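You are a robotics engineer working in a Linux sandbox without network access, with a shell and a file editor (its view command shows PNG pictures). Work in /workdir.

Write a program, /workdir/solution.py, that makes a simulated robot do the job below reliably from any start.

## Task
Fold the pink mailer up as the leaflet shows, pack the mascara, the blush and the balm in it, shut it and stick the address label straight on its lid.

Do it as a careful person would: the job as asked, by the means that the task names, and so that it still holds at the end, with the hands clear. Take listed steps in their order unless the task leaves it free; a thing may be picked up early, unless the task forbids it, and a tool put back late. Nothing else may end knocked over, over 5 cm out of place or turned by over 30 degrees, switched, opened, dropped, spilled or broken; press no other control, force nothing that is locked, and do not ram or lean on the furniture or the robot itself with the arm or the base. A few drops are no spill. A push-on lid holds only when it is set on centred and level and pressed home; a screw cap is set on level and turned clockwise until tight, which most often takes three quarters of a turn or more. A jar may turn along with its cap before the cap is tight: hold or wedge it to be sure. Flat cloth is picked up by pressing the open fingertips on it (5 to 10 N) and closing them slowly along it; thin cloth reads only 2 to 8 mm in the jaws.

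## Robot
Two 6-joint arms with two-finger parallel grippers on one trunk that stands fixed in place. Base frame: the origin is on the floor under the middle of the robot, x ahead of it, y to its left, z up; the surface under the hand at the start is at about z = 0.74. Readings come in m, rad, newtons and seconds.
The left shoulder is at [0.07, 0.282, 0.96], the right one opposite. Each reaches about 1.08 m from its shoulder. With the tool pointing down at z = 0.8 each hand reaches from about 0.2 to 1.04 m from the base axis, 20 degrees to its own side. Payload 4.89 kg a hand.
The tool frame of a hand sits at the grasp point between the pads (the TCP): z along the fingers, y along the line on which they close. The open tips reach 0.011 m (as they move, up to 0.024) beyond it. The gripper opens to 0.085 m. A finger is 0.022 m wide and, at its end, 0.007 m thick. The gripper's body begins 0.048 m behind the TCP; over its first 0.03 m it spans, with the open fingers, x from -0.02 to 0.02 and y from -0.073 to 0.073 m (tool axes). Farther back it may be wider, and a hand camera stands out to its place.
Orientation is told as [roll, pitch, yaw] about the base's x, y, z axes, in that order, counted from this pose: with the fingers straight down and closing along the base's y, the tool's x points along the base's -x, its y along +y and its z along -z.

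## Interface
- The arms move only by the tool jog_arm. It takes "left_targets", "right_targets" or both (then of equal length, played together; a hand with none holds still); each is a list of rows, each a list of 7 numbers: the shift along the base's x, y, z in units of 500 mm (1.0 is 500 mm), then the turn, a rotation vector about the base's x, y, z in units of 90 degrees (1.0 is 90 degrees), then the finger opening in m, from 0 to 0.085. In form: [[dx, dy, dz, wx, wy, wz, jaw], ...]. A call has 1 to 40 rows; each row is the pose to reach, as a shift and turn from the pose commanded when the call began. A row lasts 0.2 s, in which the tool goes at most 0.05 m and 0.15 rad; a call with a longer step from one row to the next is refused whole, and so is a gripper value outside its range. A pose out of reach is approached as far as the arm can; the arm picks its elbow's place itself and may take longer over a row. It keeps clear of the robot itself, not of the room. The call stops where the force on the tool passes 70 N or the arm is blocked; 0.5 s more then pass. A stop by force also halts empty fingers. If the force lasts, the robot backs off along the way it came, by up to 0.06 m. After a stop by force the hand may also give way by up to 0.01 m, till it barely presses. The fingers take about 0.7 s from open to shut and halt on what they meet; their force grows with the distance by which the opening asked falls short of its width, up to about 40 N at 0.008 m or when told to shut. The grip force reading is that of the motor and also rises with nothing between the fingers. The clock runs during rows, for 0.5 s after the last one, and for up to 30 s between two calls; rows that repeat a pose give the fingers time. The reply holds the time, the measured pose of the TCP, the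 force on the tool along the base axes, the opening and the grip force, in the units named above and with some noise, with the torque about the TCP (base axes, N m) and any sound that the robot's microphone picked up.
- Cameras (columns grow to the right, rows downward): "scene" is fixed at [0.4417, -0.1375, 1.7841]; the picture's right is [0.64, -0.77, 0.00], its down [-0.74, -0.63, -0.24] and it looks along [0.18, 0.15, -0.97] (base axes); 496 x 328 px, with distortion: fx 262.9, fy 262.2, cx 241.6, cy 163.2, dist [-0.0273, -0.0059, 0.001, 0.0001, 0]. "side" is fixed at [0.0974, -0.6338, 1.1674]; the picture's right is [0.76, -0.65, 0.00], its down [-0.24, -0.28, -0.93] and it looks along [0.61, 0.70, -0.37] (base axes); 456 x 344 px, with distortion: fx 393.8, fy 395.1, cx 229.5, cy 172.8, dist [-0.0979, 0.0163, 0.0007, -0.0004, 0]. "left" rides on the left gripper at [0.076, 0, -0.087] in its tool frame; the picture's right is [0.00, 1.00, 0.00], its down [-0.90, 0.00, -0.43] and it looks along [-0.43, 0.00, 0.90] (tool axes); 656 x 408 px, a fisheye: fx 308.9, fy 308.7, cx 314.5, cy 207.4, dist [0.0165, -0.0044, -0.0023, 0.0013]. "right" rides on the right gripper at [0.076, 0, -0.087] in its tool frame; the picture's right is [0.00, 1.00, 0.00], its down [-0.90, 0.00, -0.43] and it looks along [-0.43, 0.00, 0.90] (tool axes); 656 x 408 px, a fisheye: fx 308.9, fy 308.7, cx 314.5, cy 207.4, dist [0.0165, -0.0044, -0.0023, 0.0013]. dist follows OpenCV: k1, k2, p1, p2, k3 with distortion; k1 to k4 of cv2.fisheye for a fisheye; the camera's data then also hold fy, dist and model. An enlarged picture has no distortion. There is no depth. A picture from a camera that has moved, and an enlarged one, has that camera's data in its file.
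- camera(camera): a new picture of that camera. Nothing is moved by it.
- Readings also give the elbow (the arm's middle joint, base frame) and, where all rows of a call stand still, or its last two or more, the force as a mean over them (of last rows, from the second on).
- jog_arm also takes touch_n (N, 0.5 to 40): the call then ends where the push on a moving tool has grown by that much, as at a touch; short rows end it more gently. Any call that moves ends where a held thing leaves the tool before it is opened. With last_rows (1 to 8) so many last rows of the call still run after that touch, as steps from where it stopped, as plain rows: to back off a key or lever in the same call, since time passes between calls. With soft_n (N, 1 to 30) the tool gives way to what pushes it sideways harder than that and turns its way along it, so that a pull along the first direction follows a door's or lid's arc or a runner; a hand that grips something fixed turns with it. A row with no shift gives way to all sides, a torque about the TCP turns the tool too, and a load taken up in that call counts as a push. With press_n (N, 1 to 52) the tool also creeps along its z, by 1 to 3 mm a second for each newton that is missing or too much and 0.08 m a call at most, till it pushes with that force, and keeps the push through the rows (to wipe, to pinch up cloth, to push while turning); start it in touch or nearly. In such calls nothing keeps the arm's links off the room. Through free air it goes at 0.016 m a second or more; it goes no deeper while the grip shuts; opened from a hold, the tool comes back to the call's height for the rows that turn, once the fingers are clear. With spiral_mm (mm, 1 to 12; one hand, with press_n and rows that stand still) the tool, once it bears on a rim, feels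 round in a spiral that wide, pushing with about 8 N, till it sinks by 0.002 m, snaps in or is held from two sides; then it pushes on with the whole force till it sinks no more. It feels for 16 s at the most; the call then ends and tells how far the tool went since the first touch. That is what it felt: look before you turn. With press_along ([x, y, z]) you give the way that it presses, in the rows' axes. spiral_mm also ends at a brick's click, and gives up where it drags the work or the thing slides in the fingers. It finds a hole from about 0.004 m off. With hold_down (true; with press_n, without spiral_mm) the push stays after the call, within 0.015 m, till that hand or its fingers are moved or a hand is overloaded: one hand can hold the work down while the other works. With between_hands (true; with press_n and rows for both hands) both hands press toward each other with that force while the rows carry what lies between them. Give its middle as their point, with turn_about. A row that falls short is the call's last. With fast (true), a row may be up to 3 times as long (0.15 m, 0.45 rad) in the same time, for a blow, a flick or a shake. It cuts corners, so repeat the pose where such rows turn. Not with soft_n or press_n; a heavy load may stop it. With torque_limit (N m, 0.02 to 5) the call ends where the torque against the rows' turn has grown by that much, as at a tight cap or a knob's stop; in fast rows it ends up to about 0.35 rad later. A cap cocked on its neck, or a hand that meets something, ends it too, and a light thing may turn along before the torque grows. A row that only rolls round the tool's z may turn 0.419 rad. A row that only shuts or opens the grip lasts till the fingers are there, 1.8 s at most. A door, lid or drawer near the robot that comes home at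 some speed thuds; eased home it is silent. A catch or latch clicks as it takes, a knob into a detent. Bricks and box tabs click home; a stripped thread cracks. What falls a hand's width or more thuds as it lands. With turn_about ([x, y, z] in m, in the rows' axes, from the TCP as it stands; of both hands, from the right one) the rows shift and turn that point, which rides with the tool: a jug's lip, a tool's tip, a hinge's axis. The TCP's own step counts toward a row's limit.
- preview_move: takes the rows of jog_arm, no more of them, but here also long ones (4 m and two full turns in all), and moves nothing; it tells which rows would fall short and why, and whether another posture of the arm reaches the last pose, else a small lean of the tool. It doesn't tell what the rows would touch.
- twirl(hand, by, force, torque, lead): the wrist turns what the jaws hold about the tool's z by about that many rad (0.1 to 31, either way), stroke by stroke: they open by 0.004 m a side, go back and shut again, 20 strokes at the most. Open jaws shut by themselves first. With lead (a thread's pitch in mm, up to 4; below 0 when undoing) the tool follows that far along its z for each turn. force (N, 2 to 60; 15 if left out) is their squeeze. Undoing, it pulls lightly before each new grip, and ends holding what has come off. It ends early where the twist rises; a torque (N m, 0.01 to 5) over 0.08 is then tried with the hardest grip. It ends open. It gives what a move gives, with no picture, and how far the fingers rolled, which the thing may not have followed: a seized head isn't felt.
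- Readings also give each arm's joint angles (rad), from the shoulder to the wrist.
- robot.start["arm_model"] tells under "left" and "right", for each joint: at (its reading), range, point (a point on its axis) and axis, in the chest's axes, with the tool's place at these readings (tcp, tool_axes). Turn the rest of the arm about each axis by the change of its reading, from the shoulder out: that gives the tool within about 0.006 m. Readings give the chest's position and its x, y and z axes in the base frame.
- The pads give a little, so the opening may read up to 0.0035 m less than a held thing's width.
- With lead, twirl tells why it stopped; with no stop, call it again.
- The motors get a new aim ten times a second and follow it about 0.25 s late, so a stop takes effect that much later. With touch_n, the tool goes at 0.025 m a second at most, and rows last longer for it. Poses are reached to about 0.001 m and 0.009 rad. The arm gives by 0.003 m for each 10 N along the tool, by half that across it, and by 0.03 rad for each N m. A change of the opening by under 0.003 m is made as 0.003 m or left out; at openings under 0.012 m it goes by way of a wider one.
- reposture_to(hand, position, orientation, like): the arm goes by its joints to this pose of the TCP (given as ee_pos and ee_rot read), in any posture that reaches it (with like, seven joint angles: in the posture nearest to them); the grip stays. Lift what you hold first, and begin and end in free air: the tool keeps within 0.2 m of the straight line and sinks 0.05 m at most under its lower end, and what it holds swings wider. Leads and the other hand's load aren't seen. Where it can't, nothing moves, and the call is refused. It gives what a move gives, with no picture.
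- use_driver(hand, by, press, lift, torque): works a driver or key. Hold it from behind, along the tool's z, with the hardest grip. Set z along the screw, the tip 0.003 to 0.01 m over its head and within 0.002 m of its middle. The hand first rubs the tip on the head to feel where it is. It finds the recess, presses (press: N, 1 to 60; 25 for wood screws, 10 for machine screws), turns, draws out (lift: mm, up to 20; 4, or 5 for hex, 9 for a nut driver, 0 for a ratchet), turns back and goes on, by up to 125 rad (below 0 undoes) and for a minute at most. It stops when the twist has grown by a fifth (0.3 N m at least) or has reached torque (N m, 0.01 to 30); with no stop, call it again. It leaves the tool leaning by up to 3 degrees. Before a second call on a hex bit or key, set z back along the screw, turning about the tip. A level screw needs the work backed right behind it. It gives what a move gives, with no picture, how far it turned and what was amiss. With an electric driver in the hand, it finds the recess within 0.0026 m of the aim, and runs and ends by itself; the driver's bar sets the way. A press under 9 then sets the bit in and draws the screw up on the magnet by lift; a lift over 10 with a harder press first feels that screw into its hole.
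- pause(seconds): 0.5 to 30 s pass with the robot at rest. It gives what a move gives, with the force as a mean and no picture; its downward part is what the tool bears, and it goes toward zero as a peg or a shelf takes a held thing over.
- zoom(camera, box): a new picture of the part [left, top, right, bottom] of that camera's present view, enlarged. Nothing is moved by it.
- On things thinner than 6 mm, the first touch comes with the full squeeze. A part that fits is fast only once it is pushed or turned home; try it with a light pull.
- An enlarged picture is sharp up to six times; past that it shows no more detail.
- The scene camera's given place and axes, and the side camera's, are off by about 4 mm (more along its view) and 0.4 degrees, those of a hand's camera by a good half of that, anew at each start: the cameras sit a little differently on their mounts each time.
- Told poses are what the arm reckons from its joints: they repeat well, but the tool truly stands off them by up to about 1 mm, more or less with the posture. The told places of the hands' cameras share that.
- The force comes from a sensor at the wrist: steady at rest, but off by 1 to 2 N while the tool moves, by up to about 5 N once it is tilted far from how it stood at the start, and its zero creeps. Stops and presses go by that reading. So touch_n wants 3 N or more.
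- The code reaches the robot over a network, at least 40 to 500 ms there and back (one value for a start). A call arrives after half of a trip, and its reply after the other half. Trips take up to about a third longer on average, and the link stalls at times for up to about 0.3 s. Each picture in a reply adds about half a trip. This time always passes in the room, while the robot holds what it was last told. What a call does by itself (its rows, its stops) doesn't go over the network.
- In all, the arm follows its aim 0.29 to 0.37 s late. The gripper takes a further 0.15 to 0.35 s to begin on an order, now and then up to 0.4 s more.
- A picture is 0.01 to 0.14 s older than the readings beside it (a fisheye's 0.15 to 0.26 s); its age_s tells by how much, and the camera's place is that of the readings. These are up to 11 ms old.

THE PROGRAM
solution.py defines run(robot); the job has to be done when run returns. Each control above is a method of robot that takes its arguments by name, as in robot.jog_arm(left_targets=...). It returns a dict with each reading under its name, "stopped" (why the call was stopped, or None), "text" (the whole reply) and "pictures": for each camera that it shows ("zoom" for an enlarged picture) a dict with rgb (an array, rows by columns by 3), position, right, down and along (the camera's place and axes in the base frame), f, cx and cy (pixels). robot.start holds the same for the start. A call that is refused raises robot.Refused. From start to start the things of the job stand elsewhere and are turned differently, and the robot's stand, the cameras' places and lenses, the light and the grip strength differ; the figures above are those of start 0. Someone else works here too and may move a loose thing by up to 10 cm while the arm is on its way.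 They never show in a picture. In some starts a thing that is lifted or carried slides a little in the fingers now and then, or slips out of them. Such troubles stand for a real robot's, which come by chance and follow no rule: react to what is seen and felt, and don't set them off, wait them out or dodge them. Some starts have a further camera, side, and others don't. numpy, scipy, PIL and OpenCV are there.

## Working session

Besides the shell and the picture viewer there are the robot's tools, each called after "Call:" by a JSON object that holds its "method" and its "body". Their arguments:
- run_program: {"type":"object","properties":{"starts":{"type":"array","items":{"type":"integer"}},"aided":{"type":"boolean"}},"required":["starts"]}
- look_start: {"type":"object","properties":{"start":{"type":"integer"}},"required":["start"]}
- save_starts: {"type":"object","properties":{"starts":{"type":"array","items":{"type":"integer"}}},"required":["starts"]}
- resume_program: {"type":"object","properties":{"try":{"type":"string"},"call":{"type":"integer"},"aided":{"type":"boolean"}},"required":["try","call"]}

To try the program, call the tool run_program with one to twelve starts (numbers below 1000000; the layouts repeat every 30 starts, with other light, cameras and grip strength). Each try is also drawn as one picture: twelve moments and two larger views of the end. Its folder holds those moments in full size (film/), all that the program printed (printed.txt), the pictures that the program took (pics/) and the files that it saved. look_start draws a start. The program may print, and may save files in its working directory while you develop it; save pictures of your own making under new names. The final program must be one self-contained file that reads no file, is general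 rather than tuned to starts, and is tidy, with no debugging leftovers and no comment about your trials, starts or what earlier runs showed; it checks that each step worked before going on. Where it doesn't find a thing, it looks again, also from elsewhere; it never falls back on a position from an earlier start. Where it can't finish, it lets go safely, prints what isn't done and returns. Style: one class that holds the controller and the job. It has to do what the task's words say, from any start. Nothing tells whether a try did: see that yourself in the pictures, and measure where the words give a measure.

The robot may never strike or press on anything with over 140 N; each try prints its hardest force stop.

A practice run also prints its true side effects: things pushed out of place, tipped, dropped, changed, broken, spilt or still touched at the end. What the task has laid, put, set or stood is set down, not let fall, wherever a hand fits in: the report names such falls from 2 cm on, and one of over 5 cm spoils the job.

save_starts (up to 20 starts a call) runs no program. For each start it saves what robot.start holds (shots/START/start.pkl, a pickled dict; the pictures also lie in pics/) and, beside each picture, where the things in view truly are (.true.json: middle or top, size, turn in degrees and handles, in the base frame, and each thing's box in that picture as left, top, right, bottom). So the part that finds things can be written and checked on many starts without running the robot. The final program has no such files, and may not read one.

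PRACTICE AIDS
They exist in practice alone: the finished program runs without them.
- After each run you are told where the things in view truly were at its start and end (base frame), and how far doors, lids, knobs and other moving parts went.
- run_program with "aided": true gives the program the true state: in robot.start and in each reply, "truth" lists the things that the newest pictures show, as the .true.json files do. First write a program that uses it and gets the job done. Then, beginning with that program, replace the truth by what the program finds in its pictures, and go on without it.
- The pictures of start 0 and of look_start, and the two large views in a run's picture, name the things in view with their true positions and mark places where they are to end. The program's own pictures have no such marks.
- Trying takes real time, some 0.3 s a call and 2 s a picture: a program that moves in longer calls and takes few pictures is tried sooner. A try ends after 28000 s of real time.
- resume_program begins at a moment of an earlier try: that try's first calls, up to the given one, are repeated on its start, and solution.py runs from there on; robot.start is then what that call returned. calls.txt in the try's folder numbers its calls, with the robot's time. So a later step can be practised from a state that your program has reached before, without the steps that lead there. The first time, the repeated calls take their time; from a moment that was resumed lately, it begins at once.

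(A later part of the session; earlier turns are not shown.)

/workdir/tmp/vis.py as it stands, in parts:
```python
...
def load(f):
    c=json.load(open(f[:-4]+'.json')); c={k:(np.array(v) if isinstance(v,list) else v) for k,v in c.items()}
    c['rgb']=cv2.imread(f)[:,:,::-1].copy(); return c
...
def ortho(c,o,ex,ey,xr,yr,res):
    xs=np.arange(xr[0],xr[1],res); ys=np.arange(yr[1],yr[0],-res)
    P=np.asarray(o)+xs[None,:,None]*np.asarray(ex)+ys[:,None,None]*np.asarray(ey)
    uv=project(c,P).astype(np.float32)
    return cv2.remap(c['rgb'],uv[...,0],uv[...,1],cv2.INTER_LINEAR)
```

```bash
cd /workdir && ls && wc -l core.py exp.py
```

```text
core.py
exp.py
pics
runs
shots
solution.py
start0
tmp
   93 core.py
  155 exp.py
  248 total
```

```bash
cd /workdir && cat core.py
```

```text
import numpy as np, cv2, time, re
from scipy.spatial.transform import Rotation as Rot
DOWN=np.diag([-1.,1.,-1.])
TIP=0.024
def unit(v):
    v=np.asarray(v,float); return v/np.linalg.norm(v)
def rot(axis,deg): return Rot.from_rotvec(unit(axis)*np.radians(deg)).as_matrix()
X,Y,Z=np.eye(3)
class Base:
    def __init__(s,robot):
        s.robot=robot; s.last=robot.start
        s.cmd={}; s.jaw={}
        for h in('left','right'):
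            s.sync(h); s.jaw[h]=float(np.clip(s.last[h+'_gripper_width'],0,.085))
            if s.jaw[h]<0.004: s.jaw[h]=0.
        s.o=np.zeros(3); s.M=np.eye(3)
    def meas(s,h):
        return np.array(s.last[h+'_ee_pos']),Rot.from_euler('xyz',s.last[h+'_ee_rot']).as_matrix()@DOWN
    def sync(s,h): s.cmd[h]=s.meas(h)
    def frame(s,x,y,yaw,z=0.74):
        s.o=np.array([x,y,z]); s.M=rot(Z,yaw)
    def pose(s,p,cam=-90,lean=(0,0),jaw=None,tip=TIP):
        """tip at p (mm, mailer frame); cam = bearing of camera side; lean=(bearing the hand leans to, deg)"""
        R=rot(Z,cam+180)@DOWN
        b=np.radians(lean[0]); R=rot([-np.sin(b),np.cos(b),0],lean[1])@R
        R=s.M@R
        return (s.o+s.M@(np.array(p)/1000.)-R[:,2]*tip,R,jaw)
    def where(s,h,tip=TIP):
        p,R=s.meas(h); return s.M.T@(p+R[:,2]*tip-s.o)*1000
    def force(s,h): return s.M.T@np.array(s.last[h+'_wrist_force'])
    def move(s,left=None,right=None,step=0.04,turn=0.13,rest=0,carrying=False,**kw):
        paths={h:(k if isinstance(k,list) else [k]) for h,k in(('left',left),('right',right)) if k is not None}
        n=max(len(k) for k in paths.values())
        at={h:(*s.cmd[h],s.jaw[h]) for h in paths}; rows={h:[] for h in paths}
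        for i in range(n):
            leg={}
            for h,k in paths.items():
                p,R,j=k[min(i,len(k)-1)]
                leg[h]=(p-at[h][0],Rot.from_matrix(R@at[h][1].T).as_rotvec(),at[h][2] if j is None else j)
            m=int(np.ceil(max(max(np.linalg.norm(d)/step,np.linalg.norm(w)/turn,1) for d,w,_ in leg.values())))
            for h,(d,w,j) in leg.items():
                p,R,_=at[h]
                rows[h]+=[(p+d*t/m,Rot.from_rotvec(w*t/m).as_matrix()@R,j) for t in range(1,m+1)]
                at[h]=rows[h][-1]
        for h in rows: rows[h]+=rows[h][-1:]*rest
        total=len(next(iter(rows.values())))
        a=0
        while a<total:
            args={}
            for h in rows:
                p0,R0=s.cmd[h]
                args[h+'_targets']=[[*map(float,(p-p0)/.5),*map(float,Rot.from_matrix(R@R0.T).as_rotvec()/(np.pi/2)),float(j)] for p,R,j in rows[h][a:a+40]]
            s.last=s.robot.jog_arm(**args,**kw)
            if 'held thing left' in (s.last['stopped'] or '') and not carrying:
                print('RESUME'); a+=max(1,int(re.search(r'row (\d+)',s.last['stopped']).group(1))-1)
                for h in rows: s.sync(h)
                continue
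            for h in rows:
                p,R,s.jaw[h]=rows[h][a:a+40][-1]; s.cmd[h]=(p,R)
                if s.last['stopped'] or 'press_n' in kw or 'soft_n' in kw: s.sync(h)
                else:
                    off=np.linalg.norm(s.meas(h)[0]-p); free=np.linalg.norm(s.last[h+'_wrist_force'])<2.5
                    if off>0.015: print('SHORT',h,np.round((s.meas(h)[0]-p)*1000),s.last[h+'_joint angles'])
                    if off>0.015 or (free and off>0.0016): s.sync(h)
            if s.last['stopped']: break
            a+=40
        return s.last['stopped']
    def shift(s,h,d,jaw=None):
        p,R=s.cmd[h]; return (p+s.M@np.array(d)/1000.,R,jaw)
    # ---- dev
    def log(s,tag='',hands=('left','right')):
        t=[f"{tag} t={s.last['t']:.0f}"]
        for h in hands: t.append(f"{h[0].upper()}{np.round(s.where(h),1).tolist()} F{np.round(s.force(h),1).tolist()} w{s.last[h+'_gripper_width']*1000:.1f}")
        if s.last['stopped']: t.append('STOP '+s.last['stopped'][:70])
        for l in s.last['text'].split('\n'):
            if 'sound' in l or 'click' in l or 'short' in l or 'heard' in l: t.append(l[:110])
        print(' '.join(t).replace(', ',','))
    def truth(s,tag='',full=False,only=''):
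        T=s.last.get('truth') or []
        o=[]
        for t in T:
            n=t['name']
            if n=='pink mailer': o.append(f"M{t['centre'][0]*1000:.0f},{t['centre'][1]*1000:.0f},{t['yaw']:.0f}"+(f" tilt{t['tilt']}" if t['tilt'] else ''))
            elif 'now' in t:
                if (full or abs(t['now'])>0.5) and (not only or any(k in n for k in only.split())): o.append(''.join(w[0] for w in n.split()[2:-1]).upper()+n.split()[-1][:4]+f"={t['now']:.0f}")
        print(' ',tag,' '.join(o))
    def look(s,cam,box=None):
        s.last={**s.last,**(s.robot.zoom(camera=cam,box=box) if box else s.robot.camera(camera=cam))}
        return s.last['pictures']['zoom' if box else cam]
    def locate(s):
        T={t['name']:t for t in s.last['truth']}; m=T['pink mailer']; s.frame(*m['centre'][:2],m['yaw'])
    def hold(s,h,n,rest=6):
        s.move(**{h:s.shift(h,[0,0,0])},rest=rest,press_n=n,press_along=[0,0,-1],hold_down=True)
```

```bash
cd /workdir && cat exp.py
```

```text
EDGE=0.445
SG={'left':-1,'right':1}
OTHER={'left':'right','right':'left'}
def rad(a): return np.radians(a)
class Job(Base):
    def out(s,h,deg): return (0 if h=='right' else 180,deg)
    def loc(s):
        s.look('scene'); s.locate()
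    def yaw(s): return np.degrees(np.arctan2(s.M[1,0],s.M[0,0]))
    def away(s,h):
        w=s.where(h)
        s.move(**{h:[s.shift(h,[0,0,max(1,60-w[2])]),s.pose([SG[h]*230,-20,200],jaw=0)]})
    def press(s,h,x,y,lean=0,n=25,cam=-90):
        L=lean if isinstance(lean,tuple) else s.out(h,lean)
        s.move(**{h:[s.pose([x,y,90],cam,L,jaw=0),s.pose([x,y,8+5.4*np.sin(rad(L[1]))],cam,L)]},rest=1)
        s.hold(h,n)
    def slide(s,x,y,yaw,at=(0,50),r=85):
        pts=lambda z:{h:s.pose([at[0]+SG[h]*r,at[1],z],lean=s.out(h,8),jaw=0) for h in SG}
        s.move(**pts(90)); s.move(**pts(10)); s.move(**pts(-1),step=0.004,rest=1); s.log('press')
        o0,y0=s.o.copy(),s.yaw(); path={h:[] for h in SG}
        for t in np.linspace(0,1,11)[1:]:
            s.frame(*(o0[:2]+(np.array([x,y])-o0[:2])*t),y0+(yaw-y0)*t)
            for h,p in pts(-1).items(): path[h].append(p)
        s.move(**path,step=0.01,rest=1); s.log('slid'); s.move(**pts(30)); s.truth()
    def front(s):
        s.move(left=s.pose([-150,-100,120],jaw=0))
        s.press('right',5,40,lean=(90,20),cam=0)
        def push(a):
            le=np.interp(a,[30,90],[25,0]); g=rad(le); A=rad(a)
            t=np.array([0,np.sin(A),np.cos(A)]); e=np.array([0,-np.cos(A),np.sin(A)])
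            corner=np.array([0,np.cos(g),np.sin(g)])*5.5
            c=np.array([-28,-61.5,1.2])-t*1.2
            if a>90: return s.pose(c+e*51-corner,cam=180)
            return s.pose(c+e*62.5-corner+np.interp(a,[0,90],[24,12])*np.array([0,np.sin(g),-np.cos(g)]),cam=180,lean=(-90,le))
        s.move(left=[s.pose([-28,-155,40],cam=180,lean=(-90,25)),s.pose([-28,-145,-38],cam=180,lean=(-90,25))])
        s.move(left=[push(a) for a in range(-12,140,6)],rest=2,step=0.02); s.log('front'); s.truth()
        s.move(left=[push(a) for a in (120,100)]+[s.pose([-28,-75,100],cam=180)])
        s.move(right=s.shift('right',[0,0,80])); s.truth()
    def back(s):
        L=s.out('left',52); e=(s.M.T@(np.array([EDGE,s.o[1],s.o[2]])-s.o))[1]*1000; print('edge',e)
        grip=lambda z,t=0,y=0,x=0:s.pose([x,e+y,z],cam=-90,lean=(-90,t),jaw=0)
        s.move(left=[s.pose([-150,100,140],cam=-45,lean=s.out('left',25)),s.pose([-185,190,50],0,L)],right=[s.shift('right',[0,0,20]),grip(60)])
        s.move(right=grip(10)); s.move(right=grip(-5),step=0.005,rest=1)
        s.move(right=grip(-5,22),turn=0.05,rest=1); s.log('tilt'); s.truth()
        def push(a,y=0):
            A=rad(a); e=np.array([0,np.cos(A),np.sin(A)]); t=np.array([0,-np.sin(A),np.cos(A)])
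            off=1.5+13*np.sin(A)+max(31*np.cos(A),-9*np.cos(A))
            return s.pose(np.array([-122,61.5+y,1.2])+e*137-t*off,0,L)
        s.move(left=[s.pose([-170,192,13],0,L),s.pose([-122,192,13],0,L),push(20)]); s.truth('under'); s.look('side',[130,70,330,220])
        s.move(right=[grip(-5,10),grip(30,10)],turn=0.05,step=0.01); s.truth('let go')
        s.move(right=grip(30,15,40,-20)); s.move(right=grip(-3,15,40,-20),step=0.008,rest=1); s.log('held');s.truth(); s.loc()
        s.move(left=[push(a) for a in np.linspace(20,98,10)],rest=2); s.log(95); s.truth(); s.look('side')
        s.move(left=[push(a) for a in np.linspace(95,40,5)]); s.move(left=s.shift('left',[-60,0,0]),right=s.shift('right',[0,-20,100])); s.truth()
    def back2(s):
        def push(a):
            A=rad(a); e=np.array([0,np.cos(A),np.sin(A)]); t=np.array([0,-np.sin(A),np.cos(A)]); c=np.array([20,61.5,1.2])
            le=np.interp(a,[40,80],[15,0]); g=rad(le); face=np.array([0,np.cos(g),-np.sin(g)])*11; down=-np.array([0,np.sin(g),np.cos(g)])
            return s.pose((c+e*240+down*22 if a<90 else c+e*218)-t*1.5+face,lean=(90,le))
        s.move(left=[s.pose([-190,230,240],-45,s.out('left',25)),s.pose([-20,280,240],lean=(90,15)),s.pose([20,290,150],lean=(90,15)),push(35)])
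        s.press('right',158,12,42); s.truth('held')
        for a0,a1 in((35,90),(90,120),(120,142)):
            s.move(left=[push(a) for a in np.linspace(a0,a1,8)],rest=2); s.log(a1); s.truth()
        s.look('side',[0,60,240,260])
        s.move(left=[push(a) for a in np.linspace(142,62,8)]); s.move(left=s.shift('left',[0,0,70])); s.truth(); s.look('side')
    def touch(s,p,n,cam,lean):
        R=s.M.T@s.pose(p,cam,lean)[1]
        return s.pose(p-n*(1.5+11*abs(R[:,0]@n)+5.4*abs(R[:,1]@n)),cam,lean)
    def ear(s,h,sy,w):
        sx=SG[h]; w=rad(w); e=np.array([0,sy*np.cos(w),np.sin(w)]); t=np.array([0,-sy*np.sin(w),np.cos(w)]); L=s.out(h,40)
        def push(a,r=38):
            A=rad(a); d=sx*X*np.cos(A)+t*np.sin(A); n=-sx*X*np.sin(A)+t*np.cos(A)
            return s.touch(np.array([sx*99.5,sy*61.5,1.2])+e*36+d*r,n,-90,L)
        s.move(**{h:[s.pose([sx*200,sy*60,70],lean=L),s.pose([sx*185,sy*120,40],lean=L),push(-30)]})
        s.move(**{h:[push(a) for a in range(-10,141,10)]},rest=2); s.log('ear',[h]); s.truth()
        s.move(**{h:[push(a) for a in range(120,50,-20)]+[s.pose([sx*170,sy*45,60],lean=L)]}); s.truth()
    def face(s,a,b,d):
        A=rad(a); B=rad(a+b); H=rad(a+min(99,b*np.interp(b,[60,125],[.6,.8]))); u=lambda q:np.array([np.cos(q),np.sin(q)])
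        return np.array([103,1.2])+63.5*u(A)+6.5*u(H)+d*u(B)+1.5*u(B-np.pi/2)
    def liftp(s,h,a,y=-44):
        sx=SG[h]; A=rad(a); le=np.interp(a,[10,75],[45,10]); g=rad(le)
        edge=np.array([103+134*np.cos(A)+1.5*np.sin(A),1.2+134*np.sin(A)-1.5*np.cos(A)])
        p=edge-np.interp(a,[75,95],[28,40])*np.array([np.sin(g),np.cos(g)])+13*np.array([np.cos(g),-np.sin(g)])
        return s.pose([sx*p[0],np.interp(a,[30,70],[y,-20]),p[1]],lean=(90-sx*100,le),jaw=0)
    def lift(s,h,to=75):
        sx=SG[h]; V=lambda x,y,z:np.array([sx*x,y,z]); L=(90-sx*100,45)
        s.move(**{h:[s.pose(V(200,-44,130),lean=L,jaw=0),s.pose(V(280,-44,40),lean=L),s.pose(V(270,-44,-40),lean=L),s.liftp(h,-8)]})
        s.move(**{h:[s.liftp(h,a) for a in range(0,to+1,5)]}); s.log('lift',[h]); s.truth(only='wall top')
    def crease(s,h):
        sx=SG[h]
        def shut(a,b):
            c=s.face(a,b,46); return s.pose([sx*(c[0]+5.4),-20,c[1]],lean=s.out(h,12))
        s.move(**{h:[shut(90,b) for b in range(0,81,10)]},rest=1); s.log('creased',[h]); s.truth(only='wall top')
        s.move(**{h:[shut(80,60),shut(65,40),shut(50,20),s.pose([sx*190,-20,150],lean=s.out(h,12))]})
    def rollp(s,h,a,b):
        sx=SG[h]
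        c=s.face(a,b,np.interp(b,[80,140,160,180],[42,55,56,51])); x=c[0]+np.interp(b,[70,100],[5,0]); jaw=float(np.clip(104.7-x,9.5,64)) if b>85 else 64
        return s.pose([sx*(x+jaw/2),np.interp(b,[90,150],[-15,-28]),c[1]],jaw=jaw/1000,tip=reach(jaw))
    def nudge(s,h):
        sx=SG[h]; L=s.out(h,10)
        s.move(**{h:[s.pose([sx*70,-135,150],lean=L),s.pose([sx*40,-130,40],lean=L),s.pose([sx*40,-84,40],lean=L),s.pose([sx*40,-130,40],lean=L),s.pose([sx*70,-135,150],lean=L)]})
        L=s.out(h,20)
        s.move(**{h:[s.pose([sx*180,0,260],lean=L),s.pose([sx*60,215,260],lean=L),s.pose([sx*50,215,200],lean=L),s.pose([sx*50,115,215],lean=L),s.pose([sx*50,200,205],lean=L),s.pose([sx*60,200,260],lean=L),s.pose([sx*200,-10,220],lean=L)]}); s.truth('nudged',only='wall')
    def over(s,h):
        sx=SG[h]
        path=[s.pose([sx*260,-44,160],lean=s.out(h,35),jaw=0),s.pose([sx*270,-44,30],lean=s.out(h,40))]+[s.liftp(h,a) for a in range(10,76,10)]
        s.move(**{h:path+[s.rollp(h,a,b) for a,b in((80,15),(86,28),(88,40),(88,52),(90,65),(90,80))]}); s.log('over'); s.truth(only='wall top')
    def roll(s,h):
        for bs in((95,110,125),(135,145,152,158,164),(170,175,180)):
            s.move(**{h:[s.rollp(h,90,b) for b in bs]},step=0.004); s.log(f"{bs[-1]} g{s.last[h+'_grasp_force']}",[h]); s.truth(only='wall top')
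            if s.force(h)[2]>8 or s.last['stopped'] or (bs[-1]==125 and s.last[h+'_grasp_force']>5): return 1
        s.move(**{h:s.shift(h,[0,0,0],0.006)},rest=4); s.log(f"sq g{s.last[h+'_grasp_force']}",[h]); s.truth(only='wall top')
    def seat(s,h):
        o=OTHER[h]; sx=SG[h]; L=lambda le:(90+sx*97,le); x=s.where(h)[0]; w=s.where(o)
        s.move(**{o:[s.shift(o,[0,0,110-w[2]]),s.pose([-sx*50,-5,130],lean=L(25),jaw=0),s.pose([sx*10,15,110],lean=L(60)),s.pose([x-sx*20,30,88],lean=L(60)),s.pose([x+sx*0,30,79],lean=L(60))]}); s.log('above')
        for z in (63,58):
            s.move(**{o:s.pose([x+sx*0,30,z],lean=L(60))},step=0.003); s.log(z); s.truth(only='wall top')
        s.move(**{h:s.shift(h,[0,0,0],0.025)},rest=3); s.log('open',[h]); s.truth(only='wall top')
        s.move(**{o:[s.shift(o,[0,0,25]),s.pose([-sx*60,0,140],lean=L(40))]}); s.move(**{h:s.shift(h,[0,0,90])}); s.look('side',[60,110,300,280]); s.truth()
    def upright(s,h):
        sx=SG[h]; cam=90-90*sx
        at=lambda z,j,x=114,le=0:s.pose([sx*x,0,z],cam=cam,lean=(-90,le),jaw=j/1000,tip=reach(j))
        s.move(**{h:[at(110,80),at(74,80)]},rest=1)
        s.move(**{h:[at(62,80),at(59,66,110,1),at(55,54,105,2),at(50,40,102,3),at(45,28,101,4),at(42,26,101,4)]},rest=1,step=0.002); s.log('upright',[h]); s.truth(only='wall')
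    def item(s,name):
        t=[t for t in s.last['truth'] if t['name']==name][0]; return t
    def pinch(s,h,y=0,z=38):
        sx=SG[h]; at=lambda z,j:s.pose([sx*99.7,y,z],jaw=j)
        s.move(**{h:[at(130,.035),at(z,.035)]}); s.move(**{h:at(z,0)},rest=2); s.log('pinch',[h])
    def carry(s,h,x,y,yaw):
        p,R=s.cmd[h]; q=s.M.T@(p-s.o); Q=s.M.T@R; s.frame(x,y,yaw)
        s.move(**{h:(s.o+s.M@q,s.M@Q,None)},step=0.02,rest=1); s.log('carried',[h])
    def pack(s,h,t,w,x):
        keep=s.o,s.M; yaw=t['yaw']
        if t['name']=='balm': yaw=0
        yaw=(yaw+90)%180-90
        s.frame(*t['centre'][:2],yaw-90)
        at=lambda z,j:s.pose([0,0,z],jaw=j/1000,tip=reach(j))
        s.move(**{h:[at(150,w+24),at(7,w+24)]}); s.move(**{h:at(7,w-2.5)},rest=3); s.log(f"grip {s.last[h+'_grasp_force']}",[h])
        s.move(**{h:at(140,w-2.5)}); s.o,s.M=keep
        le=abs(x)/55*13; L=(0 if x<0 else 180,le)
        put=lambda z,j:s.pose([x,-3,z],lean=L,jaw=j/1000,tip=reach(j))
        z=2.7+7+w/2*np.sin(rad(le))+0.5
        s.move(**{h:[put(140,w-2.5),put(40,w-2.5)]}); s.move(**{h:put(z,w-2.5)},step=0.015,rest=1); s.log('put',[h])
        s.move(**{h:put(z,w+5)},rest=2); s.move(**{h:[put(130,w+5)]}); s.log('out',[h])
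def reach(j): return np.interp(j,[0,15,30,50,70,85],[23.8,24.3,23.3,21,16.2,11])/1000
def run(robot):
    s=Job(robot); s.loc(); T={t['name']:t for t in s.last['truth']}; print([ (k,v['size']) for k,v in T.items() if 'pink' not in k])
    s.move(right=s.pose([230,-20,200]))
    s.pinch('left'); s.carry('left',0.64,0.06,-90)
    s.move(left=s.shift('left',[0,0,0],.035),rest=2); s.move(left=s.shift('left',[0,0,110])); s.loc(); s.truth()
    s.pack('left',dict(name='blush',centre=[.52,.375],yaw=-165),44,-4)
    s.pack('left',dict(name='mascara',centre=[.802,.377],yaw=-144),32,-55)
    s.move(left=s.pose([-230,-20,200]))
    s.pack('right',dict(name='balm',centre=[.535,-.276],yaw=0),44,54)
    s.look('right'); s.truth(); print([(t['name'],t['centre']) for t in s.last['truth'] if 'pink' not in t['name']])
```

```bash
cd /workdir && cat tmp/vis.py tmp/m.py; ls runs | tail -5; ls runs/046_start0 runs/046_start0/pics runs/046_start0/film; cat runs/046_start0/printed.txt; tail -40 runs/046_start0/calls.txt
```

```text
import numpy as np, cv2, json
def load(f):
    c=json.load(open(f[:-4]+'.json')); c={k:(np.array(v) if isinstance(v,list) else v) for k,v in c.items()}
    c['rgb']=cv2.imread(f)[:,:,::-1].copy(); return c
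def project(c,P):
    d=P-c['position']
    x=d@c['right'];y=d@c['down'];z=d@c['along']
    m=c.get('model'); fy=c.get('fy',c['f'])
    if m=='fisheye':
        r=np.hypot(x,y); t=np.arctan2(r,z); k=c['dist']; t2=t*t
        s=t*(1+t2*(k[0]+t2*(k[1]+t2*(k[2]+t2*k[3]))))/np.maximum(r,1e-9)
        u,v=x*s,y*s
    else:
        z=np.maximum(z,1e-3);u,v=x/z,y/z
        if m=='radial':
            k1,k2,p1,p2,k3=c['dist'];r2=np.minimum(u*u+v*v,2);g=1+r2*(k1+r2*(k2+r2*k3))
            u,v=u*g+2*p1*u*v+p2*(r2+2*u*u),v*g+p1*(r2+2*v*v)+2*p2*u*v
    return np.stack([c['f']*u+c['cx'],fy*v+c['cy']],-1)
def ortho(c,o,ex,ey,xr,yr,res):
    xs=np.arange(xr[0],xr[1],res); ys=np.arange(yr[1],yr[0],-res)
    P=np.asarray(o)+xs[None,:,None]*np.asarray(ex)+ys[:,None,None]*np.asarray(ey)
    uv=project(c,P).astype(np.float32)
    return cv2.remap(c['rgb'],uv[...,0],uv[...,1],cv2.INTER_LINEAR)
import sys,glob,cv2,numpy as np,os
# usage: m.py [run|last] pattern cols size
run=sys.argv[1]
if run=='last': run=sorted(glob.glob('runs/*'),key=lambda p:int(os.path.basename(p).split('_')[0]))[-1]
else: run=glob.glob(f'runs/{int(run):03d}_*')[0]
f=[]
for pat in sys.argv[2].split(','): f+=glob.glob(f'{run}/{pat}')
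f=sorted(x for x in f if '/000_' not in x)
cols=int(sys.argv[3]); w=int(sys.argv[4])
if len(sys.argv)>5: f=eval('f['+sys.argv[5]+']')
ims=[]
for x in f:
    im=cv2.imread(x); k=w/im.shape[1]; im=cv2.resize(im,None,fx=k,fy=k,interpolation=cv2.INTER_AREA)[:,:w]
    if im.mean()<110: im=cv2.convertScaleAbs(im,alpha=min(1.8,115/im.mean()))
    cv2.putText(im,os.path.basename(x)[:-4],(4,16),0,.5,(0,255,255),1); ims.append(im)
h=max(i.shape[0] for i in ims)
ims=[cv2.copyMakeBorder(i,0,h-i.shape[0],0,w-i.shape[1],0) for i in ims]
while len(ims)%cols: ims.append(np.zeros_like(ims[0]))
cv2.imwrite('tmp/a.png',np.vstack([np.hstack(ims[i:i+cols]) for i in range(0,len(ims),cols)]))
print(run,len(f))
042_start0
043_start0
044_start0
045_start0
046_start0
runs/046_start0:
calls.txt
film
film.png
pics
printed.txt
solution.py

runs/046_start0/film:
00_187s.png
01_199s.png
02_212s.png
03_225s.png
04_240s.png
05_254s.png
06_270s.png
07_273s.png
08_285s.png
09_303s.png
10_320s.png
11_331s.png

runs/046_start0/pics:
169_zoom.json
169_zoom.png
170_scene.json
170_scene.png
177_scene.json
177_scene.png
203_right.json
203_right.png
[('mascara', [0.095, 0.032, 0.018]), ('blush', [0.066, 0.044, 0.017]), ('balm', [0.044, 0.044, 0.016]), ('address label', [0.091, 0.096, 0.0])]
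pinch t=279 L[-99.6,-0.1,37.7] F[-0.2,-0.1,0.4] w9.7
carried t=282 L[-99.7,0.4,37.6] F[-0.5,-0.6,-0.3] w9.7
   M641,59,-90 LLwing=12 LWtop=82 Tflap=1 lid=-1 LIwall=97 LOwall=90 LFear=90 LBear=90 Bwall=89 Fwall=89 RWtop=88
grip 7.5 t=289 L[0.1,0.2,5.2] F[-0.4,-0.2,-0.3] w43.5
put t=295 L[-4.1,-2.6,8.5] F[-0.3,-0.2,-0.3] w43.5
out t=298 L[-4.0,-2.5,126.7] F[-0.1,-0.3,-0.4] w49.1
grip 7.8 t=304 L[-0.3,0.1,6.6] F[-0.2,-0.3,-0.2] w31.6
put t=311 L[-53.5,-1.6,22.9] F[-0.1,-2.9,24.3] w32.3
RESUME
out t=316 L[-55.1,-3.3,128.1] F[-0.2,-0.6,0.0] w36.8
grip 18.0 t=321 R[0.4,-0.6,4.7] F[0.2,-0.3,-0.5] w44.0
SHORT right [ 1.  2. 19.] [0.527, 0.796, 0.0, 1.286, 1.97, 1.792, 0.545]
put t=328 R[51.4,1.1,58.2] F[-0.5,0.2,6.3] w40.0 STOP stopped in row 3 (right hand): the force on the tool passed its limit 
out t=330 R[56.3,-3.6,124.0] F[0.2,-0.4,-0.4] w51.2
   M641,93,-89 RWtop=92 RIwall=87 ROwall=90 RFear=90 RBear=90 LLwing=12 Fwall=89
[('mascara', [0.636, 0.15, 0.752]), ('blush', [0.645, 0.103, 0.751]), ('balm', [0.643, 0.014, 0.765]), ('address label', [0.731, -0.249, 0.815])]
118 257.5 s jog_arm
119 263.0 s jog_arm
120 265.2 s jog_arm
121 266.3 s jog_arm
122 269.6 s jog_arm
123 271.5 s jog_arm
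124 272.8 s jog_arm
125 272.9 s zoom
126 273.1 s camera
127 275.1 s jog_arm
128 276.8 s jog_arm
129 278.8 s jog_arm
130 281.7 s jog_arm
131 283.4 s jog_arm
132 284.8 s jog_arm
133 284.9 s camera
134 287.9 s jog_arm
135 289.4 s jog_arm
136 290.9 s jog_arm
137 294.0 s jog_arm
138 295.4 s jog_arm
139 297.1 s jog_arm
140 298.4 s jog_arm
141 302.6 s jog_arm
142 304.1 s jog_arm
143 306.5 s jog_arm
144 309.5 s jog_arm
145 310.8 s jog_arm
146 313.4 s jog_arm
147 314.6 s jog_arm
148 315.6 s jog_arm
149 317.3 s jog_arm
150 319.8 s jog_arm
151 321.4 s jog_arm
152 322.9 s jog_arm
153 326.5 s jog_arm
154 327.6 s jog_arm
155 329.2 s jog_arm
156 330.5 s jog_arm
157 330.6 s camera
```

View /workdir/start0/pics/000_scene.png

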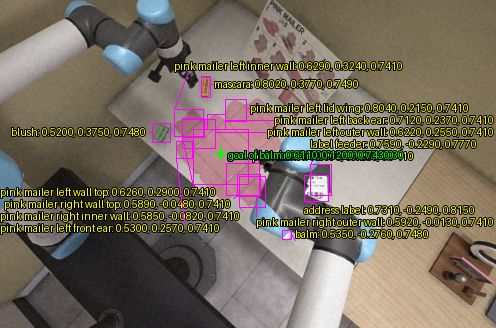

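View /workdir/runs/046_start0/film.png

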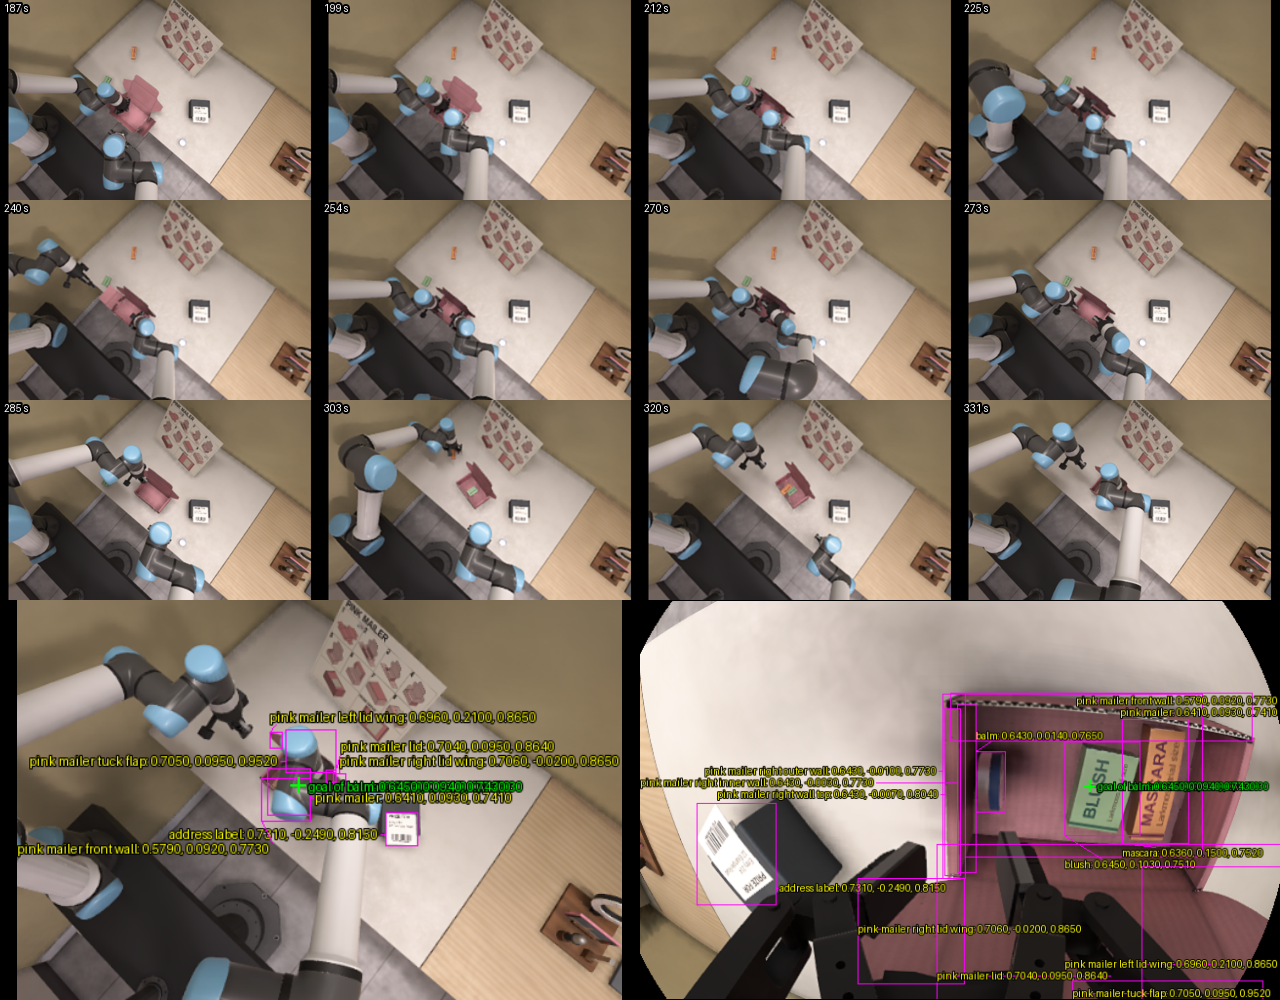

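View /workdir/runs/046_start0/pics/203_right.png

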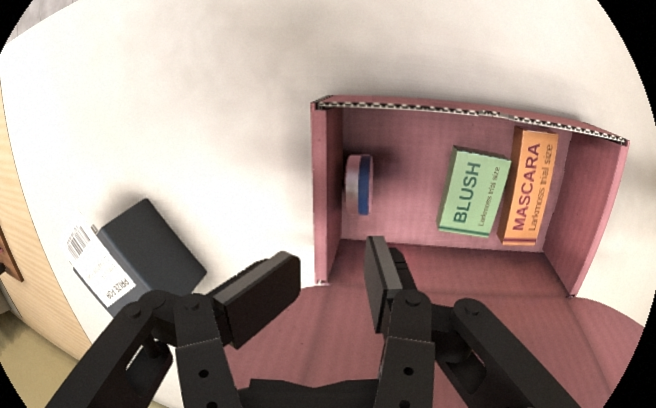

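```bash
cd /workdir
ls shots/0 shots/0/pics; ls runs/003*/pics runs/004*/pics | head -50; python3 -c "
import json
for i in range(30):
    T=json.load(open(f'shots/{i}/pics/000_scene.true.json'))
    T=T if isinstance(T,list) else T.get('things',T)
    d={t['name']:t for t in T}
    f=lambda n:(f\"{d[n]['centre'][0]*1000:4.0f},{d[n]['centre'][1]*1000:4.0f},{d[n].get('yaw',0):4.0f}\" if n in d else '      -       ')
    import os
    print(i,'|'.join(f(n) for n in('pink mailer','mascara','blush','balm','label feeder','address label')),'S' if os.path.exists(f'shots/{i}/pics/000_side.png') else '')
"
```

```text
shots/0:
pics
start.pkl

shots/0/pics:
000_left.json
000_left.png
000_left.true.json
000_right.json
000_right.png
000_right.true.json
000_scene.json
000_scene.png
000_scene.true.json
000_side.json
000_side.png
000_side.true.json
runs/003_start0/pics:
000_left.json
000_left.png
000_right.json
000_right.png
000_scene.json
000_scene.png
000_side.json
000_side.png
002_left.json
002_left.png
003_zoom.json
003_zoom.png
005_left.json
005_left.png
006_zoom.json
006_zoom.png
009_left.json
009_left.png
010_zoom.json
010_zoom.png

runs/004_start0/pics:
000_left.json
000_left.png
000_right.json
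000_right.png
000_scene.json
000_scene.png
000_side.json
000_side.png
002_left.json
002_left.png
003_zoom.json
003_zoom.png
004_zoom.json
004_zoom.png
005_zoom.json
005_zoom.png
006_zoom.json
006_zoom.png
007_zoom.json
007_zoom.png
011_left.json
011_left.png
012_zoom.json
012_zoom.png
014_left.json
014_left.png
015_zoom.json
0  607, 121, -96| 802, 377,-144| 520, 375,-165| 535,-276, 145| 759,-229, -53| 731,-249, -53 S
1  752,  17, 123| 756, 293, -14| 550, 418,-144| 738,-245, 114|      -       | 805,-353,-103 S
2  604,  98, 149| 673, 441,  66| 529, 327,-167| 536,-313,  31| 762,-227, -77| 728,-235, -77 S
3  634,   9, 116| 621, 385, 121| 484, 336, -98| 516,-283, -41| 841,-323,-108| 807,-313,-108 S
4  557, 112,-124| 798, 380, -70| 799, 233,-106| 489,-364, -41|      -       | 711,-356, -73 S
5  664,  93,  65| 514, 380,-153| 653, 372,-147| 458,-151,-155| 716,-281, -86| 681,-284, -86 S
6  673,  83,-108| 878, 266,  55| 586, 351, -16| 716,-193, 128|      -       | 684,-326, -91 S
7  605,  98, -76| 707, 441, 147| 591, 453, 127| 851,-101,-100| 686,-336, -76| 653,-345, -76 S
8  785,  -1, 154| 761, 312, -66| 564, 341,-134| 664,-390, 146| 778,-373, -86| 743,-376, -86 S
9  518,  46,-108| 715, 202,  91| 643, 374, 132| 565,-385, 175|      -       | 766,-331, -99 S
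10  586,  14,-116| 818, 243, -50| 672, 367, 123| 546,-381,  -7| 704,-388,-101| 670,-381,-101 S
11  783,  73,  68| 744, 316, 164| 738, 401,  85| 734,-305,  56| 896,-247, -74| 863,-256, -74 S
12  632, 118, -83| 597, 447,-145| 753, 364,-148| 639,-183,  -3|      -       | 618,-328,-119 S
13  546,  97,-108| 740, 313, 124| 475, 353,  41| 487,-218, -38| 613,-298, -70| 580,-310, -70 S
14  658,  11, -69| 836, 354,  80| 606, 342, -39| 866,-134,-162|      -       | 772,-293,-107 S
15  570,  20,-120| 815, 411, 126| 793, 190,-176| 601,-296, -73| 731,-311, -60| 701,-328, -60 S
16  621,  57,-134| 703, 435,-174| 521, 284,-148| 532,-201,-155|      -       | 849,-274, -78 S
17  538,  89,-114| 522, 401,  87| 781, 501,  50| 580,-165, 158| 652,-300, -71| 619,-312, -71 S
18  716, -27, -77| 728, 392,-115| 868, 294,  59| 567,-229,-127| 676,-360, -55| 647,-380, -55 S
19  576,  80,-110| 752, 288,-107| 836, 269, -91| 534,-280,  15| 719,-263,-110| 686,-251,-110 S
20  752, -10,  -8| 571, 256,-133| 727, 418,-100| 652,-186,-170| 826,-291,-117| 795,-276,-117 S
21  662,  45,  51| 645, 491,-153| 594, 351,-115| 699,-305,  89| 820,-226, -64| 789,-241, -64 S
22  750, 125, 126| 831, 341,-161| 700, 403, 153| 666,-162, -19| 754,-384, -94| 719,-381, -94 S
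23  588,  10, -74| 717, 292,  88| 553, 312,  20| 461,-260, 171| 604,-340,-109| 571,-328,-109 S
24  607,  42, -91| 620, 411,   6| 899, 262,  -4| 575,-269,-133|      -       | 811,-346, -82 S
25  625,  84,-151| 763, 361, -84| 465, 253, -10| 513,-349, 111| 776,-272, -74| 743,-282, -74 S
26  670,  67,-153| 652, 350,  84| 554, 237,-162| 559,-331,   6| 823,-346, -56| 794,-365, -56 S
27  654,  20, -93| 829, 287, 112| 638, 375,-134| 638,-304,   2| 816,-281, -59| 786,-299, -59 S
28  612,  21, -58| 826, 363, 111| 582, 291, -34| 482,-326,   8| 612,-354,-112| 579,-341,-112 S
29  695,  11,-137| 613, 328, -71| 798, 270, -41| 628,-225,-116| 774,-317, -97| 739,-312, -97 S
```

```bash
cd /workdir && cat > tmp/o1.py <<'EOF'
import sys; sys.path.insert(0,'tmp')
from vis import *
import glob
ims=[]
for f in ['runs/004_start0/pics/002_left.png','runs/004_start0/pics/011_left.png','runs/004_start0/pics/014_left.png']:
    c=load(f); print(c['position'])
    a=np.radians(-96); ex=np.array([np.cos(a),np.sin(a),0]); ey=np.array([-np.sin(a),np.cos(a),0])
    im=ortho(c,[.607,.121,.7427],ex,ey,(-.18,.0),(.10,.32),.0004).copy()
    for x in range(-180,0,20): cv2.line(im,(int((x+180)/.4),0),(int((x+180)/.4),600),(0,0,255),1) if x%40==0 else None
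    for y in range(120,320,40): cv2.line(im,(0,int((320-y)/.4)),(600,int((320-y)/.4)),(0,0,255),1)
    ims.append(im)
cv2.imwrite('tmp/a.png',np.hstack(ims)[:,:,::-1])
EOF
python3 tmp/o1.py
```

```text
[0.7435 0.0997 0.9449]
[0.638  0.2709 0.9907]
[0.6382 0.1211 0.9919]
```

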